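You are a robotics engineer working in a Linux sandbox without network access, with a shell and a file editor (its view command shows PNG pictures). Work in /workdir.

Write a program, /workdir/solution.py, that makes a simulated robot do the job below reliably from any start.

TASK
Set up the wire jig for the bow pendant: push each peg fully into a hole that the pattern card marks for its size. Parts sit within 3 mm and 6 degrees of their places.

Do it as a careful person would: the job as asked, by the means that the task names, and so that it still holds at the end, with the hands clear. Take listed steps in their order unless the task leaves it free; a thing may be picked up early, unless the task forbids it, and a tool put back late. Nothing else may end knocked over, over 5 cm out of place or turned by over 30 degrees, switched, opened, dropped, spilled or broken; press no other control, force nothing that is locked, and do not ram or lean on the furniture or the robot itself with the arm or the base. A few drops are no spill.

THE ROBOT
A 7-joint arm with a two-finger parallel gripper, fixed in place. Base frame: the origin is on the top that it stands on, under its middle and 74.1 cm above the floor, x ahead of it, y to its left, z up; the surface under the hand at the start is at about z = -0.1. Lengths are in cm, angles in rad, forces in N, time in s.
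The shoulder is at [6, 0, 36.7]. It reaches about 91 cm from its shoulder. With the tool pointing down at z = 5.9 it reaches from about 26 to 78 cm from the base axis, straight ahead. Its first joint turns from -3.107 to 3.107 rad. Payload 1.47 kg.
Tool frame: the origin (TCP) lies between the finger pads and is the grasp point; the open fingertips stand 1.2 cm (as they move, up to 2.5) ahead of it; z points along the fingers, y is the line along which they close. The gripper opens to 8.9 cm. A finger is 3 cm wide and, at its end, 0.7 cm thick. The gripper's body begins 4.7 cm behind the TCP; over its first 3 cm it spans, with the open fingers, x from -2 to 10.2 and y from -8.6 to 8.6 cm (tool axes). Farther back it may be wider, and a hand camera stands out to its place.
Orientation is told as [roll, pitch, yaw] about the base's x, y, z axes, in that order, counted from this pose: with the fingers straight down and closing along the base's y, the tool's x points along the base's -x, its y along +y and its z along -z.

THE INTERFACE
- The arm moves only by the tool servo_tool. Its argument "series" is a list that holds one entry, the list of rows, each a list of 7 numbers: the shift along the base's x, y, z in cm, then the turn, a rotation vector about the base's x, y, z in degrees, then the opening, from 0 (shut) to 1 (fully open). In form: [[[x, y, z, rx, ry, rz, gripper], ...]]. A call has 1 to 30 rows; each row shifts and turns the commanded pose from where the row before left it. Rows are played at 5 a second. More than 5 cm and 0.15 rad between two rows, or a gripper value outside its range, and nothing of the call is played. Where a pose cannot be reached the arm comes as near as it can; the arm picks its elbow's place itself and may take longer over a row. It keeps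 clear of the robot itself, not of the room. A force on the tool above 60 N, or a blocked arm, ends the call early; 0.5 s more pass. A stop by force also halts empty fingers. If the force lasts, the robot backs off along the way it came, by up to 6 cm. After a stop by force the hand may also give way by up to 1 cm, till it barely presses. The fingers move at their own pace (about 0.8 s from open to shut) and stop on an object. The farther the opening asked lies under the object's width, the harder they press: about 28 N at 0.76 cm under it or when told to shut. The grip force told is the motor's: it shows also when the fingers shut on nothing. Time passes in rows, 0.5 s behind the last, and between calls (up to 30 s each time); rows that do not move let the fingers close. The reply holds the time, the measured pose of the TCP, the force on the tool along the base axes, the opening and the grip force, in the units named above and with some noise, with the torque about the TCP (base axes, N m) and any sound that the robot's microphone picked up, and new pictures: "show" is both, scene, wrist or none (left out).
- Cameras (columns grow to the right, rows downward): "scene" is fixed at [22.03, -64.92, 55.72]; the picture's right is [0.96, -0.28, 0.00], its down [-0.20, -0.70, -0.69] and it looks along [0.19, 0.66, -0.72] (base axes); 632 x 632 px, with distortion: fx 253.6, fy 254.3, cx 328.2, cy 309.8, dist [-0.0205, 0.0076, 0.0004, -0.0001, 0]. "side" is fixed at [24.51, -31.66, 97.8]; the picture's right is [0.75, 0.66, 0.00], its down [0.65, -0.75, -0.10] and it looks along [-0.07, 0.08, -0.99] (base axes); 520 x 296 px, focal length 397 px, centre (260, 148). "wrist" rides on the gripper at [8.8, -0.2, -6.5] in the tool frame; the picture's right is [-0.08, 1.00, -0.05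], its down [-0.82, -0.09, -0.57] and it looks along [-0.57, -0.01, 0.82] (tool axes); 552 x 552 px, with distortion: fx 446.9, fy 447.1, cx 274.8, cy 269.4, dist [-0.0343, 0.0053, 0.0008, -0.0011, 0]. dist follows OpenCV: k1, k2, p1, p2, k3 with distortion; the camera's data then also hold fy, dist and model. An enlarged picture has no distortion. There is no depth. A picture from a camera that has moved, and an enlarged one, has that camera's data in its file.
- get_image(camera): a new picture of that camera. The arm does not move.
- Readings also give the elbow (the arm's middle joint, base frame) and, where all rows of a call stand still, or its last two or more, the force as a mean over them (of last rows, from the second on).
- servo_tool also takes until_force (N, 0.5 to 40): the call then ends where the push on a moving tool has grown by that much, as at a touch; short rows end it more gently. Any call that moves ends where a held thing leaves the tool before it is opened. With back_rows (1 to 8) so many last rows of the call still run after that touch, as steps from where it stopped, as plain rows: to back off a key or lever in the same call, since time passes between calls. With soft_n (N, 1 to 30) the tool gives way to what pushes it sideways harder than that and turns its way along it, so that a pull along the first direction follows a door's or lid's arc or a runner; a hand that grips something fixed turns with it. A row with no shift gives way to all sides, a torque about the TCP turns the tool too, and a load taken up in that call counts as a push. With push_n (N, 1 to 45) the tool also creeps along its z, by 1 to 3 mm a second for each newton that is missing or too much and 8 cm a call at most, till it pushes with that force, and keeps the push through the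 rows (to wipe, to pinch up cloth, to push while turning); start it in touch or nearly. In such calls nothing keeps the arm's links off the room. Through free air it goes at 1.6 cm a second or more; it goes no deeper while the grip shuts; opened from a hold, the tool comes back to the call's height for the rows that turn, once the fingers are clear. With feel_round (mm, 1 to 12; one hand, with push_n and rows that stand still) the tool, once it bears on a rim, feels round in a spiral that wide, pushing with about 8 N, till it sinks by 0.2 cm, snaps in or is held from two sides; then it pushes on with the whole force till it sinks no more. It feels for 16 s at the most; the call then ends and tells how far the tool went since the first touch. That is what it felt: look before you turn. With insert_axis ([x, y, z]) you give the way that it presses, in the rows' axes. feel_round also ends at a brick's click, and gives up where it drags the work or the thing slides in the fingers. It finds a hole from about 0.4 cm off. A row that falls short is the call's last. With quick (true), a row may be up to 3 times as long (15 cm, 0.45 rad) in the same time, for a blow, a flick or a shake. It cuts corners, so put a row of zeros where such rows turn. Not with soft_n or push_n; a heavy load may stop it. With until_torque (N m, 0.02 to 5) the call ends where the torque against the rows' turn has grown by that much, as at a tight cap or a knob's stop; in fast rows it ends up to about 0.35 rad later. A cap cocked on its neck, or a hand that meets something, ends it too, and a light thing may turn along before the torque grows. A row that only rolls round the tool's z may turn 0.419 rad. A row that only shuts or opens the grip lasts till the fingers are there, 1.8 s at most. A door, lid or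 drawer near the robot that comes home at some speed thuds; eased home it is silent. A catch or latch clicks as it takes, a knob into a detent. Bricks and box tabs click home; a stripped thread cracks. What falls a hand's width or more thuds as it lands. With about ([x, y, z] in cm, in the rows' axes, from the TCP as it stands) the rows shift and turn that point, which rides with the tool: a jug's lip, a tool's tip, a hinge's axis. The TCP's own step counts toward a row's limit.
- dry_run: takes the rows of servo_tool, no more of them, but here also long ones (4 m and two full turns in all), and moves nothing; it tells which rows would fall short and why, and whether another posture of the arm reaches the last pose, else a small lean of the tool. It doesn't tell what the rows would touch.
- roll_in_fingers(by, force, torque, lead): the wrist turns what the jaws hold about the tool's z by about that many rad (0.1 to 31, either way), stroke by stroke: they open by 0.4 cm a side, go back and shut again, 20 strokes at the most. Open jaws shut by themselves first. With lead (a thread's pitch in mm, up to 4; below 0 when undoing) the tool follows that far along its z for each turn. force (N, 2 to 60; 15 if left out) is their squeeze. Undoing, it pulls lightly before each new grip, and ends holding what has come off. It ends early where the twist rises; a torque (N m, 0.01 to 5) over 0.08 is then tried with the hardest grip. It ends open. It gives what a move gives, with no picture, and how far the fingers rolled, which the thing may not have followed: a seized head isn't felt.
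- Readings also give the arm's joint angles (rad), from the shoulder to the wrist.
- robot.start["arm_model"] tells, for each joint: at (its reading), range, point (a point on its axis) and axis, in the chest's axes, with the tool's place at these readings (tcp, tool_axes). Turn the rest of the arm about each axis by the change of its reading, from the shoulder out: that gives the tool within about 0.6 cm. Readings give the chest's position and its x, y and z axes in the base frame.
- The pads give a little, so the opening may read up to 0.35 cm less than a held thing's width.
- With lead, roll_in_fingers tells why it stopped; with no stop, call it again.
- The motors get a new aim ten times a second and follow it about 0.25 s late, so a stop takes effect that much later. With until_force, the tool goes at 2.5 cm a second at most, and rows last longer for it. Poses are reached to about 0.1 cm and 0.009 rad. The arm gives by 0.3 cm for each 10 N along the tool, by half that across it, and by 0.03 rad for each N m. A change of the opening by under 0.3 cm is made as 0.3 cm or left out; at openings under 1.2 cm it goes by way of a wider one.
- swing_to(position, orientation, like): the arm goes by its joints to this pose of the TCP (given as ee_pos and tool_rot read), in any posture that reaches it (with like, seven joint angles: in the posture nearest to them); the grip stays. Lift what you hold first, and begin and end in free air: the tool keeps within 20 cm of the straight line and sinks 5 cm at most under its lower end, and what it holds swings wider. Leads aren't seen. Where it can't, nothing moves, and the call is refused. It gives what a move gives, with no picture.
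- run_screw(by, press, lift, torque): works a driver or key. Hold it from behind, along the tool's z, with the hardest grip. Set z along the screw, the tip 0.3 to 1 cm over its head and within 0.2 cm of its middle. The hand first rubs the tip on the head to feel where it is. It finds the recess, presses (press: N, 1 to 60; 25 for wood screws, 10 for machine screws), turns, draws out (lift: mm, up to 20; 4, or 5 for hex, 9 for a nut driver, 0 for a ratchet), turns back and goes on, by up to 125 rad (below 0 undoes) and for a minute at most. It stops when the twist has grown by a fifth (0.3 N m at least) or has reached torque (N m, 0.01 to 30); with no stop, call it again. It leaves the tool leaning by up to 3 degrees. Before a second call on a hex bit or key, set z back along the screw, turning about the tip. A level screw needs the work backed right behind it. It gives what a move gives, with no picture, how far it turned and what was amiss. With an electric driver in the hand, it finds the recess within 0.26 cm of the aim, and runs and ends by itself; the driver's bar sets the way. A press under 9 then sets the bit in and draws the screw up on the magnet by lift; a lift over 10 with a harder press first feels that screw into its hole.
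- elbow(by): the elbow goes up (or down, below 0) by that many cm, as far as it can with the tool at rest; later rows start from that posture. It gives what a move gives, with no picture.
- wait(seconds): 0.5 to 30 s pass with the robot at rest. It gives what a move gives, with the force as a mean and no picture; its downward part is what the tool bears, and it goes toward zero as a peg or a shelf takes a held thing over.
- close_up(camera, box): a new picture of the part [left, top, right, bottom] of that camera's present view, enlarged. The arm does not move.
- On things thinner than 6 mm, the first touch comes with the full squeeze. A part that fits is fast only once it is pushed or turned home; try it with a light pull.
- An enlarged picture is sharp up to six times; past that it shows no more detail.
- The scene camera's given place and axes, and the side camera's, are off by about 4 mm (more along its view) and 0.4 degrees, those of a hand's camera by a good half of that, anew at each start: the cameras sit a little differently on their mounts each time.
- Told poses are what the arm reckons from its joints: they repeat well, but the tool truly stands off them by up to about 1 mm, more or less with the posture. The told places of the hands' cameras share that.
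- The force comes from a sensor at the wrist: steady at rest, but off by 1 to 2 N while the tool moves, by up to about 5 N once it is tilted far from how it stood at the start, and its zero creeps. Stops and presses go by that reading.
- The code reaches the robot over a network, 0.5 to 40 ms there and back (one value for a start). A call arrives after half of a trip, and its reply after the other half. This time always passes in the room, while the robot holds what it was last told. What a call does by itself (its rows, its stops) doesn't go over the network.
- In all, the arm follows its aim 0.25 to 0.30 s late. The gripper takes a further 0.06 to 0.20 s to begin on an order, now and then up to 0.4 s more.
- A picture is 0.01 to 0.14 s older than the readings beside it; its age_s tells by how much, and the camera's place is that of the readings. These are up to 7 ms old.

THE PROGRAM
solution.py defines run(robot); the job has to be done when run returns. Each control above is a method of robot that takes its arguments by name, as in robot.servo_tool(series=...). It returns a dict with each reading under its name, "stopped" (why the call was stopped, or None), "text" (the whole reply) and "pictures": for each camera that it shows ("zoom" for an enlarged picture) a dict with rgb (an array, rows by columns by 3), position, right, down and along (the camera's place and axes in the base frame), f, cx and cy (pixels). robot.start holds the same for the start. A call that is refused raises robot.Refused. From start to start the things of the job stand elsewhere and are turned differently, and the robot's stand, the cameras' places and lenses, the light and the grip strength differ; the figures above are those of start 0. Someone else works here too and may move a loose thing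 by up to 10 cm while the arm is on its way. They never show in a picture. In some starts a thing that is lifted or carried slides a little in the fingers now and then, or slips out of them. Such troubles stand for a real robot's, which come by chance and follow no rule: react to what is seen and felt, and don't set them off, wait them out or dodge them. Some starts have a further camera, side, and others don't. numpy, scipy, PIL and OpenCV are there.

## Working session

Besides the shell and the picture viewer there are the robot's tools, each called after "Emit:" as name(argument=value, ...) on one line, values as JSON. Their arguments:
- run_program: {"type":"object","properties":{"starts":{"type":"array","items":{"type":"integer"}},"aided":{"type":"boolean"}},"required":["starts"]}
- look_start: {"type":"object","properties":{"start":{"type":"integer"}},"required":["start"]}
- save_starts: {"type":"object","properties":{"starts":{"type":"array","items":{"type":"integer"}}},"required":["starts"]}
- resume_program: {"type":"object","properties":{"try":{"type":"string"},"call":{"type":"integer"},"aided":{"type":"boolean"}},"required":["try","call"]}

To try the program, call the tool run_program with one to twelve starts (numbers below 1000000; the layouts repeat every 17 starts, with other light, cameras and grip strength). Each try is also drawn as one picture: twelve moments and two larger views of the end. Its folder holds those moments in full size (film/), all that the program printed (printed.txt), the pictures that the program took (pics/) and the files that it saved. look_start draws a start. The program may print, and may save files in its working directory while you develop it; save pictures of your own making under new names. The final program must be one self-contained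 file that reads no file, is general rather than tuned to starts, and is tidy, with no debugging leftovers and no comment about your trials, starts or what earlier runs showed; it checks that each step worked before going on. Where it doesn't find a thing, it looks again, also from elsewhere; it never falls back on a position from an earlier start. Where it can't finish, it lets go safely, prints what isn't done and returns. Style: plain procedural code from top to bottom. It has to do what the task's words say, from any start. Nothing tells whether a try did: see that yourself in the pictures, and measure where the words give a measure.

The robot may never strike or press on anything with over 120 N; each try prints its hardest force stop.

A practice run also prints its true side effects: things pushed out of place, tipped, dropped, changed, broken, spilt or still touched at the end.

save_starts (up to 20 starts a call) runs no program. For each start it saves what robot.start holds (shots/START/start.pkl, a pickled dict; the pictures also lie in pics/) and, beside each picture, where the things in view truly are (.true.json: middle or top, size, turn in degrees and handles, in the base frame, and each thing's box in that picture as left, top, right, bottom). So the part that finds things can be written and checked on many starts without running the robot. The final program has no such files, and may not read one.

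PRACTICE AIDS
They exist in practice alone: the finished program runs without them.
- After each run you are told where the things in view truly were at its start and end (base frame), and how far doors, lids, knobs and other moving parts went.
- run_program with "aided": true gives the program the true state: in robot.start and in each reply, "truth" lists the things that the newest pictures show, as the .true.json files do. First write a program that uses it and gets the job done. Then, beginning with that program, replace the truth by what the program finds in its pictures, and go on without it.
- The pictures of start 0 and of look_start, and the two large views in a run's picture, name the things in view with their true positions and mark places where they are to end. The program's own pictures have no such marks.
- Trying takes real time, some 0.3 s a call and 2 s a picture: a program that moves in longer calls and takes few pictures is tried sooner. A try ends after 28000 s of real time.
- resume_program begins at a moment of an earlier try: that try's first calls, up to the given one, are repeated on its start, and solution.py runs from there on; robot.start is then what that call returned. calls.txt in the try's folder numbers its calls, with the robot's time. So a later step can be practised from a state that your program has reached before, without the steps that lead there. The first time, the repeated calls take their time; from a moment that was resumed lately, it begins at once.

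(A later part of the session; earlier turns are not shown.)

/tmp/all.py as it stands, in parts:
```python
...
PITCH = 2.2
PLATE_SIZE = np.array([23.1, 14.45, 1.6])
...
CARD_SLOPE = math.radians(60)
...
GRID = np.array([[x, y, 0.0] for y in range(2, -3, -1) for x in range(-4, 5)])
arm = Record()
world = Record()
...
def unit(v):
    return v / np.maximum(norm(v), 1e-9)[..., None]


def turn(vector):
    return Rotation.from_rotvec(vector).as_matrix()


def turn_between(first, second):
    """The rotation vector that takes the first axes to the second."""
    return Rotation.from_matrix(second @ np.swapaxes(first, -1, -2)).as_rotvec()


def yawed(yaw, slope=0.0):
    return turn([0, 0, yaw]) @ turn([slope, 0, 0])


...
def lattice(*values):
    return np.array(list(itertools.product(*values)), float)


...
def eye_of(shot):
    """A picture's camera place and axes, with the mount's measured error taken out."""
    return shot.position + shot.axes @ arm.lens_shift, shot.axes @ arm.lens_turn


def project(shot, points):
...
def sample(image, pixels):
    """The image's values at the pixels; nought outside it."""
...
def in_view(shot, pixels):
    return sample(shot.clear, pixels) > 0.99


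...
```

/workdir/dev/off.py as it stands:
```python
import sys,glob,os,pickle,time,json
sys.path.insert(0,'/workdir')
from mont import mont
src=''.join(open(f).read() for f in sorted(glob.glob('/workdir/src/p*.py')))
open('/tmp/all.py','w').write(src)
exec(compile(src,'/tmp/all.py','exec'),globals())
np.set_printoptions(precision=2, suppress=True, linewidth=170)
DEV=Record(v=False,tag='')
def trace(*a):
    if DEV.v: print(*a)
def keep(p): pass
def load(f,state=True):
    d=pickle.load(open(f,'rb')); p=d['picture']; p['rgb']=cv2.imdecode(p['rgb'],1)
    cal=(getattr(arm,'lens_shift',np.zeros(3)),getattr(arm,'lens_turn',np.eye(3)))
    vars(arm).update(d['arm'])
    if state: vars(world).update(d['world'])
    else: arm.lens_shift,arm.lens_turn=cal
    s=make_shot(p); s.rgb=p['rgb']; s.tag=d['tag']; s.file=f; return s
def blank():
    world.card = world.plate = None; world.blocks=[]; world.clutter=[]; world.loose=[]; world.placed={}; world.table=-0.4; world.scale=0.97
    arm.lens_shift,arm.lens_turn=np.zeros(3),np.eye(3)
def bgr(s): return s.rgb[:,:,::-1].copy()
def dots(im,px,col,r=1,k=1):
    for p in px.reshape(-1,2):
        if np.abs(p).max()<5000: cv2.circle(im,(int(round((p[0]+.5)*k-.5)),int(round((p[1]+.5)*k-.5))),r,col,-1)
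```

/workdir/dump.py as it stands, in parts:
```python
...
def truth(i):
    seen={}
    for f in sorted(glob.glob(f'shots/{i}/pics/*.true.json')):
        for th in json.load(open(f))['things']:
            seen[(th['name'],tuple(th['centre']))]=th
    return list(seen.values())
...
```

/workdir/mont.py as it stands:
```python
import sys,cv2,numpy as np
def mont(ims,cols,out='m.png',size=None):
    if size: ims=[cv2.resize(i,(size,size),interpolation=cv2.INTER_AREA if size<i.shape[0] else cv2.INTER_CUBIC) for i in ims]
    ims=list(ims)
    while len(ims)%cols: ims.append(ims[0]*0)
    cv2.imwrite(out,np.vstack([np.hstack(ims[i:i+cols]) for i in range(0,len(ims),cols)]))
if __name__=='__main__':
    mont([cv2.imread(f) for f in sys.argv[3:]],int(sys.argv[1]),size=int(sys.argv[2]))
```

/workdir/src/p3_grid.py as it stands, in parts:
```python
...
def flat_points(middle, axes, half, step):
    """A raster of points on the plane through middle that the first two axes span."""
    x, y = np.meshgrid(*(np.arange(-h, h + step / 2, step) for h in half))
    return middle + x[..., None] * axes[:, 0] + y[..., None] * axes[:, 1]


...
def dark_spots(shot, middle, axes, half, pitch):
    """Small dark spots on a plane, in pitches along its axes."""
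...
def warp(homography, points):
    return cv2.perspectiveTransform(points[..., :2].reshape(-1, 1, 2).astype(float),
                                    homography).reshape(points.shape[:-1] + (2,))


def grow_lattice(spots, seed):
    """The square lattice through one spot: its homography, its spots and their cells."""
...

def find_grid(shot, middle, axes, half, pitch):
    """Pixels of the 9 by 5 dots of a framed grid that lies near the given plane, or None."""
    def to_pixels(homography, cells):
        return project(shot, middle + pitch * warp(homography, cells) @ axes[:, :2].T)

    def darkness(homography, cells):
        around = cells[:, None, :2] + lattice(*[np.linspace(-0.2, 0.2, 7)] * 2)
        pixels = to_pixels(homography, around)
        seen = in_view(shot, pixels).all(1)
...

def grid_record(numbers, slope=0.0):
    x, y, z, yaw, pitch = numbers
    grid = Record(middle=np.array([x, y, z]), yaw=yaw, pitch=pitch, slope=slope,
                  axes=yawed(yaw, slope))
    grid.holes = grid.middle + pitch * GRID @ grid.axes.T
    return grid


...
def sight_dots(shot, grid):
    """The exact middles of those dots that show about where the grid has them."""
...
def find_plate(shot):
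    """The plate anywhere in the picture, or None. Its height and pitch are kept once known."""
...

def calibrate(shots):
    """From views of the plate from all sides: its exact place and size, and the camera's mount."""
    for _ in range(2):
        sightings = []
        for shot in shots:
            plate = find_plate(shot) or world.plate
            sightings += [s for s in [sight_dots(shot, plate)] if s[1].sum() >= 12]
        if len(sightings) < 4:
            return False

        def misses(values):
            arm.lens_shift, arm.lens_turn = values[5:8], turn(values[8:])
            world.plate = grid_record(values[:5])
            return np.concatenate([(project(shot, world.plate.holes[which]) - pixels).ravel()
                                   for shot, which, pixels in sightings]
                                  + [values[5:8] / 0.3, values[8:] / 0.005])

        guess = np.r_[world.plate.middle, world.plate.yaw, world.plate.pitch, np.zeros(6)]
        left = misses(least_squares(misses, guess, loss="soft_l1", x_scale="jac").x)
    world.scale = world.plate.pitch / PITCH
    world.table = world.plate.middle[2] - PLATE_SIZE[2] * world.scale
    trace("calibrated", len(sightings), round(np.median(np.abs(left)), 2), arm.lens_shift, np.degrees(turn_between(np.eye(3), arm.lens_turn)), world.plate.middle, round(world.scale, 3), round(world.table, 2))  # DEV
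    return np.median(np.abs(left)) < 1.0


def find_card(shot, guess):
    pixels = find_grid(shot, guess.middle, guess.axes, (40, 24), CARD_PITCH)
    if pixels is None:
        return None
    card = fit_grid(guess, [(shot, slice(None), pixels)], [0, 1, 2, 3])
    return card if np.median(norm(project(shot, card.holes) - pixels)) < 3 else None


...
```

View /workdir/m.png

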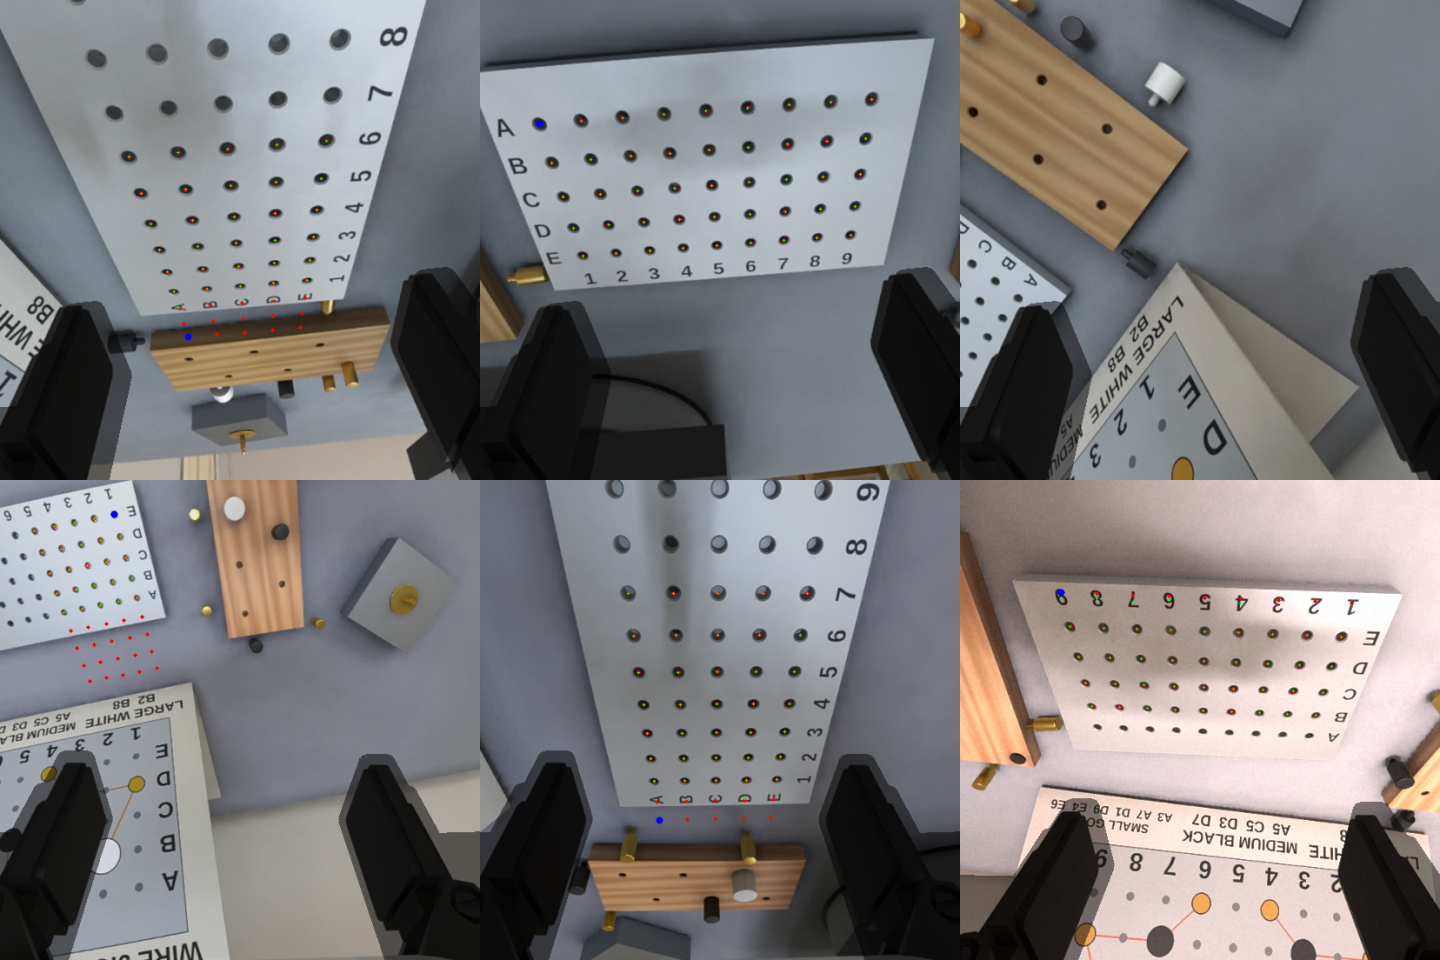

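```bash
cd /workdir; python3 - <<'E'
s=open('src/p3_grid.py').read()
a=s.index("def find_grid("); b=s.index("def grid_record(")
s=s[:a]+'''def best_window(shot, to_pixels, cells):
    """Which 9 by 5 cells of a lattice are the grid: dots inside, labels along two sides."""
    def patches(places, half):
        pixels = to_pixels(places[..., None, :] + lattice(*[np.linspace(-half, half, 7)] * 2))
        grey = sample(shot.grey, pixels)
        return grey - grey.mean(-1, keepdims=True), in_view(shot, pixels).all(-1)

    dot = np.median(patches(cells, 0.24)[0], axis=0)
    rim = np.array([(x, -3) for x in range(-4, 5)] + [(-5, y) for y in range(-2, 3)])
    layout = np.vstack([GRID[:, :2], rim, -rim])
    counts = [len(GRID), len(rim), len(rim)]
    worth = np.repeat([[1, -1, 0], [-1, -1, 0.5], [-1, 0.5, -0.5]], counts, axis=0)
    ranked = []
    for quarter, x, y in lattice(range(4), range(-5, 6), range(-5, 6)):
        spin = yawed(quarter * math.pi / 2)[:2, :2]
        if (np.abs((cells - (x, y)) @ spin) < (4.5, 2.5)).all(1).sum() < max(16, 0.6 * len(cells)):
            continue
        grey, seen = patches(layout @ spin.T + (x, y), 0.24)
        ink = patches(np.clip(layout, (-4.87, -2.9), (4.87, 2.9)) @ spin.T + (x, y), 0.17)[0]
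        is_blank = np.ptp(ink, axis=1) < 0.25 * np.ptp(dot)
        is_blank[:len(GRID)] &= np.ptp(grey[:len(GRID)], axis=1) < 0.25 * np.ptp(dot)
        kind = np.where(is_blank, 1, np.where(unit(grey) @ unit(dot) > 0.72, 0, 2))
        ranked.append((worth[np.arange(len(kind)), kind] @ seen, GRID[:, :2] @ spin.T + (x, y)))
    ranked.sort(key=lambda entry: -entry[0])
    if not ranked or ranked[0][0] < 16 or (ranked[1:] and ranked[0][0] - ranked[1][0] < 4):
        return None
    return ranked[0][1]


def find_grid(shot, middle, axes, half, pitch):
    """Pixels of the 9 by 5 dots of a labelled grid that lies near the given plane, or None."""
    def to_pixels(cells):
        return project(shot, middle + pitch * warp(homography, cells) @ axes[:, :2].T)

    spots = dark_spots(shot, middle, axes, half, pitch)
    used = np.zeros(len(spots), bool)
    for seed in range(len(spots)):
        grown = None if used[seed] else grow_lattice(spots, seed)
        if grown is not None:
            homography, members, cells = grown
            used |= members
            window = best_window(shot, to_pixels, cells)
            if window is not None:
                return to_pixels(window)
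    return None


'''+s[b:]
open('src/p3_grid.py','w').write(s)
E
python3 t.py
```

```text
runs/005_start1 +.+..+++++....++....+ 1.3
calibrated 6 0.1 [ 0.13 -0.08 -0.17] [-0.11 -0.05  0.06] [54.62 20.56  0.63] 1.014 -0.99
    truth [54.6, 20.5] [-0.7, 0.9] 1.009
     [-0.15 -1.6   0.79] 0.0 ok     [-0.1  -1.56  0.73] -0.2 ok
runs/006_start0 +..+++++....+...... 1.0
calibrated 5 0.14 [ 0.37  0.11 -0.43] [-0.1   0.06  0.07] [ 29.61 -13.7    1.44] 0.976 -0.12
    truth [29.6, -13.7] [-0.1, 1.5] 0.97
     [ 0.04 -1.76  0.93] -0.7 ok     [ 0.12 -1.76  0.91] -0.8 ok
runs/006_start10 +..+++++....++....+ 1.1
calibrated 5 0.1 [ 0.12 -0.13 -0.04] [-0.08  0.14 -0.14] [ 31.53 -27.35   0.44] 0.946 -1.07
    truth [31.5, -27.3] [-0.7, 0.8] 0.944
     [ 0.11 -1.59  0.78] -720.3 ok     [ 0.14 -1.58  0.79] -0.3 ok
runs/006_start11 +++++....++..... 0.8
calibrated 4 0.11 [0.09 0.28 0.11] [-0.01  0.05  0.04] [ 29.33 -14.18   1.14] 0.956 -0.39
    truth [29.3, -14.2] [-0.4, 1.1] 0.965

runs/006_start12 +..+++.+....+...... 1.0
calibrated 5 0.12 [ 0.23 -0.01  0.3 ] [-0.09  0.08  0.31] [ 27.95 -28.69   0.9 ] 1.014 -0.72
    truth [27.9, -28.7] [-0.4, 1.2] 1.009
     [ 0.06 -1.56  0.8 ] 0.3 ok     [ 0.05 -1.69  0.89] 0.3 ok
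runs/006_start2 +..+++++....++....+ 1.2
calibrated 5 0.11 [0.28 0.05 0.2 ] [-0.   -0.01 -0.05] [ 27.93 -21.68   1.4 ] 0.996 -0.19
    truth [27.9, -21.8] [-0.1, 1.5] 0.996
     [-0.1  -1.7   0.92] 0.5 ok     [-0.1  -1.68  0.9 ] 0.5 ok
runs/006_start3 +..+++++....++..... 1.1
calibrated 5 0.15 [ 0.02 -0.14  0.24] [-0.32  0.08  0.2 ] [ 31.49 -14.88   0.38] 0.99 -1.2
    truth [31.5, -14.8] [-0.7, 0.9] 0.983
     [ 0.12 -1.61  0.48] 0.0 ok     [ 0.12 -1.61  0.67] 0.2 ok
runs/006_start4 +.+..+++++....++....+ 1.2
calibrated 6 0.12 [ 0.02 -0.25 -0.09] [-0.26 -0.06  0.2 ] [ 24.73 -30.03   1.14] 0.938 -0.36
    truth [24.8, -30.0] [-0.1, 1.4] 0.935
     [-0.   -1.67  0.7 ] -0.6 ok     [ 0.07 -1.51  0.55] -0.8 
runs/006_start5 .+.+....+..+++++....++....+ 1.7
calibrated 7 0.1 [0.08 0.09 0.35] [-0.01  0.12 -0.18] [48.59 30.48  0.81] 0.928 -0.68
    truth [48.6, 30.5] [-0.6, 0.9] 0.926
     [-0.11 -1.79  0.83] -0.1 ok     [-0.1  -1.61  0.56] -0.4 ok
runs/006_start6 .++..+++++....++....+ 1.2
calibrated 5 0.13 [ 0.32  0.16 -0.3 ] [ 0.06  0.18 -0.22] [53.04 21.84  1.1 ] 0.956 -0.43
    truth [53.1, 21.9] [-0.4, 1.1] 0.957
     [-0.07 -1.64  0.92] -0.4 ok     [-0.02 -1.62  0.89] -720.4 ok
runs/006_start7 ++..+++++....++....+ 1.2
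calibrated 6 0.1 [ 0.19 -0.18  0.1 ] [-0.23  0.13 -0.06] [ 31.44 -35.68   0.49] 0.923 -0.99
    truth [31.4, -35.6] [-0.9, 0.5] 0.922
     [-0.01 -1.69  0.97] -0.5 ok     [ 0.04 -1.65  0.89] -0.3 ok
runs/006_start8 +.+..+++++....++..... 1.3
calibrated 6 0.18 [ 0.2   0.03 -0.3 ] [0.06 0.22 0.  ] [25.65 34.08  0.94] 0.944 -0.57
    truth [25.6, 34.1] [-0.7, 0.8] 0.939
     [ 0.08 -1.68  0.99] 0.2 ok     [ 0.11 -1.78  1.09] -0.0 ok
runs/006_start9 +..++++......+...++ 1.1
calibrated 5 0.12 [-0.04 -0.18 -0.26] [0.19 0.04 0.12] [31.03 24.53  1.22] 0.928 -0.27
    truth [31.2, 24.6] [-0.2, 1.3] 0.922
     [ 0.08 -1.82  0.94] -720.2 ok     [ 0.07 -1.82  0.98] -0.1 ok
```

```bash
cd /workdir; python3 - <<'E'
s=open('src/p3_grid.py').read()
a=s.index("def calibrate("); b=s.index("def find_card(")
s=s[:a]+'''def calibrate(shots, felt_height=None):
    """From views of the plate from all sides: its exact place and size, and the camera's mount."""
    plates = [(shot, find_plate(shot)) for shot in shots]
    sightings = [sight_dots(shot, plate) for shot, plate in plates if plate is not None]
    if len(sightings) < 4:
        return False

    def misses(values):
        arm.lens_shift, arm.lens_turn = values[5:8], turn(values[8:])
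        world.plate = grid_record(values[:5])
        off_height = 0 if felt_height is None else (values[2] - felt_height) / 0.003
        return np.concatenate([(project(shot, world.plate.holes[which]) - pixels).ravel()
                               for shot, which, pixels in sightings]
                              + [values[5:8] / 0.3, values[8:] / 0.005, [off_height]])

    guess = np.r_[world.plate.middle, world.plate.yaw, world.plate.pitch, np.zeros(6)]
    left = np.abs(misses(least_squares(misses, guess, loss="soft_l1", x_scale="jac").x))
    trace("calibrated", len(sightings), round(np.percentile(left, 90), 2), arm.lens_shift, np.degrees(turn_between(np.eye(3), arm.lens_turn)), world.plate.middle, round(world.plate.pitch / PITCH, 3))  # DEV
    if np.percentile(left, 90) > 1.3:
        misses(guess)
        return False
    world.scale = world.plate.pitch / PITCH
    world.table = world.plate.middle[2] - PLATE_SIZE[2] * world.scale
    return True


'''+s[b:]
open('src/p3_grid.py','w').write(s)
E
cat >> dev/off.py <<'E'
def scene(d):
    blank(); T=pickle.load(open(d+'/truth.pkl','rb')); tp=[t for t in T if 'plate' in t['name']][0]; tc=[t for t in T if 'card' in t['name']][0]
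    fs=sorted(glob.glob(d+'/k/*.pkl'))
    if not os.path.exists(d+'/cal.pkl'):
        S=[load(f,False) for f in fs]; C=[s for s in S if s.tag=='cal']; world.plate=find_plate(C[0])
        calibrate([s for s in S if s.tag!='card'],np.mean([tp['foot_top_z'][1],tp['foot_top_z'][0]+1.6*tp['size'][0]/23.1,tp['centre'][2]+0.8*tp['size'][0]/23.1]))
        y=math.radians(tc['yaw']); world.card=grid_record([*(np.array(tc['centre'])+yawed(y)@[0,-1.7,0.92]),y,3.4],CARD_SLOPE)
        pickle.dump((vars(world),arm.lens_shift,arm.lens_turn),open(d+'/cal.pkl','wb'))
    w,arm.lens_shift,arm.lens_turn=pickle.load(open(d+'/cal.pkl','rb')); vars(world).update(w)
    return [load(f,False) for f in fs],T
E
cat > t.py <<'E'
from dev.off import *
import warnings; warnings.simplefilter('ignore')
DEV.v=True; ims=[]
for d in sorted(glob.glob('runs/00[56]_*')):
    if d.endswith('t10'): continue
    S,T=scene(d)
    pts=flat_points(world.plate.middle,yawed(world.card.yaw)*[1,-1,1],(47,18),0.14); st=[]
    for s in S:
        if s.tag!='survey': continue
        px=project(s,pts); c=sample(s.rgb,px).astype('f4'); c[~in_view(s,px)|(unit(eye_of(s)[0]-pts)[...,2]<0.8)]=np.nan; st.append(c)
    ims.append(np.nan_to_num(np.nanmedian(st,0))[:,:,::-1].astype('u1'))
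mont(ims,3)
E
python3 t.py
```

```text
calibrated 10 0.66 [ 0.13  0.06 -0.35] [-0.1  -0.05  0.  ] [54.61 20.55  0.91] 1.012
calibrated 7 0.34 [ 0.33  0.15 -0.42] [-0.02  0.2  -0.18] [ 29.62 -13.7    1.48] 0.974
calibrated 6 0.42 [ 0.13  0.36 -0.19] [ 0.11 -0.04  0.04] [ 29.33 -14.18   1.14] 0.968
calibrated 6 0.39 [0.23 0.22 0.01] [0.1  0.09 0.26] [ 27.96 -28.69   1.21] 1.015
calibrated 9 0.48 [0.27 0.15 0.1 ] [ 0.14 -0.01 -0.02] [ 27.95 -21.67   1.49] 0.997
calibrated 8 0.53 [-0.08  0.13 -0.06] [-0.22  0.35  0.21] [ 31.51 -14.88   0.89] 0.984
calibrated 10 0.34 [ 0.01 -0.07 -0.3 ] [-0.17 -0.01  0.2 ] [ 24.73 -30.03   1.38] 0.939
calibrated 11 0.38 [0.09 0.14 0.28] [ 0.03  0.08 -0.17] [48.58 30.48  0.87] 0.928
calibrated 9 0.44 [ 0.33  0.16 -0.3 ] [ 0.07  0.12 -0.21] [53.04 21.85  1.1 ] 0.956
calibrated 10 0.31 [ 0.2  -0.13  0.01] [-0.17  0.11 -0.06] [ 31.44 -35.67   0.54] 0.925
calibrated 11 0.52 [ 0.19 -0.08 -0.16] [0.01 0.27 0.06] [25.66 34.07  0.82] 0.942
calibrated 8 0.37 [-0.07 -0.17 -0.22] [0.16 0.11 0.03] [31.03 24.53  1.27] 0.924
```

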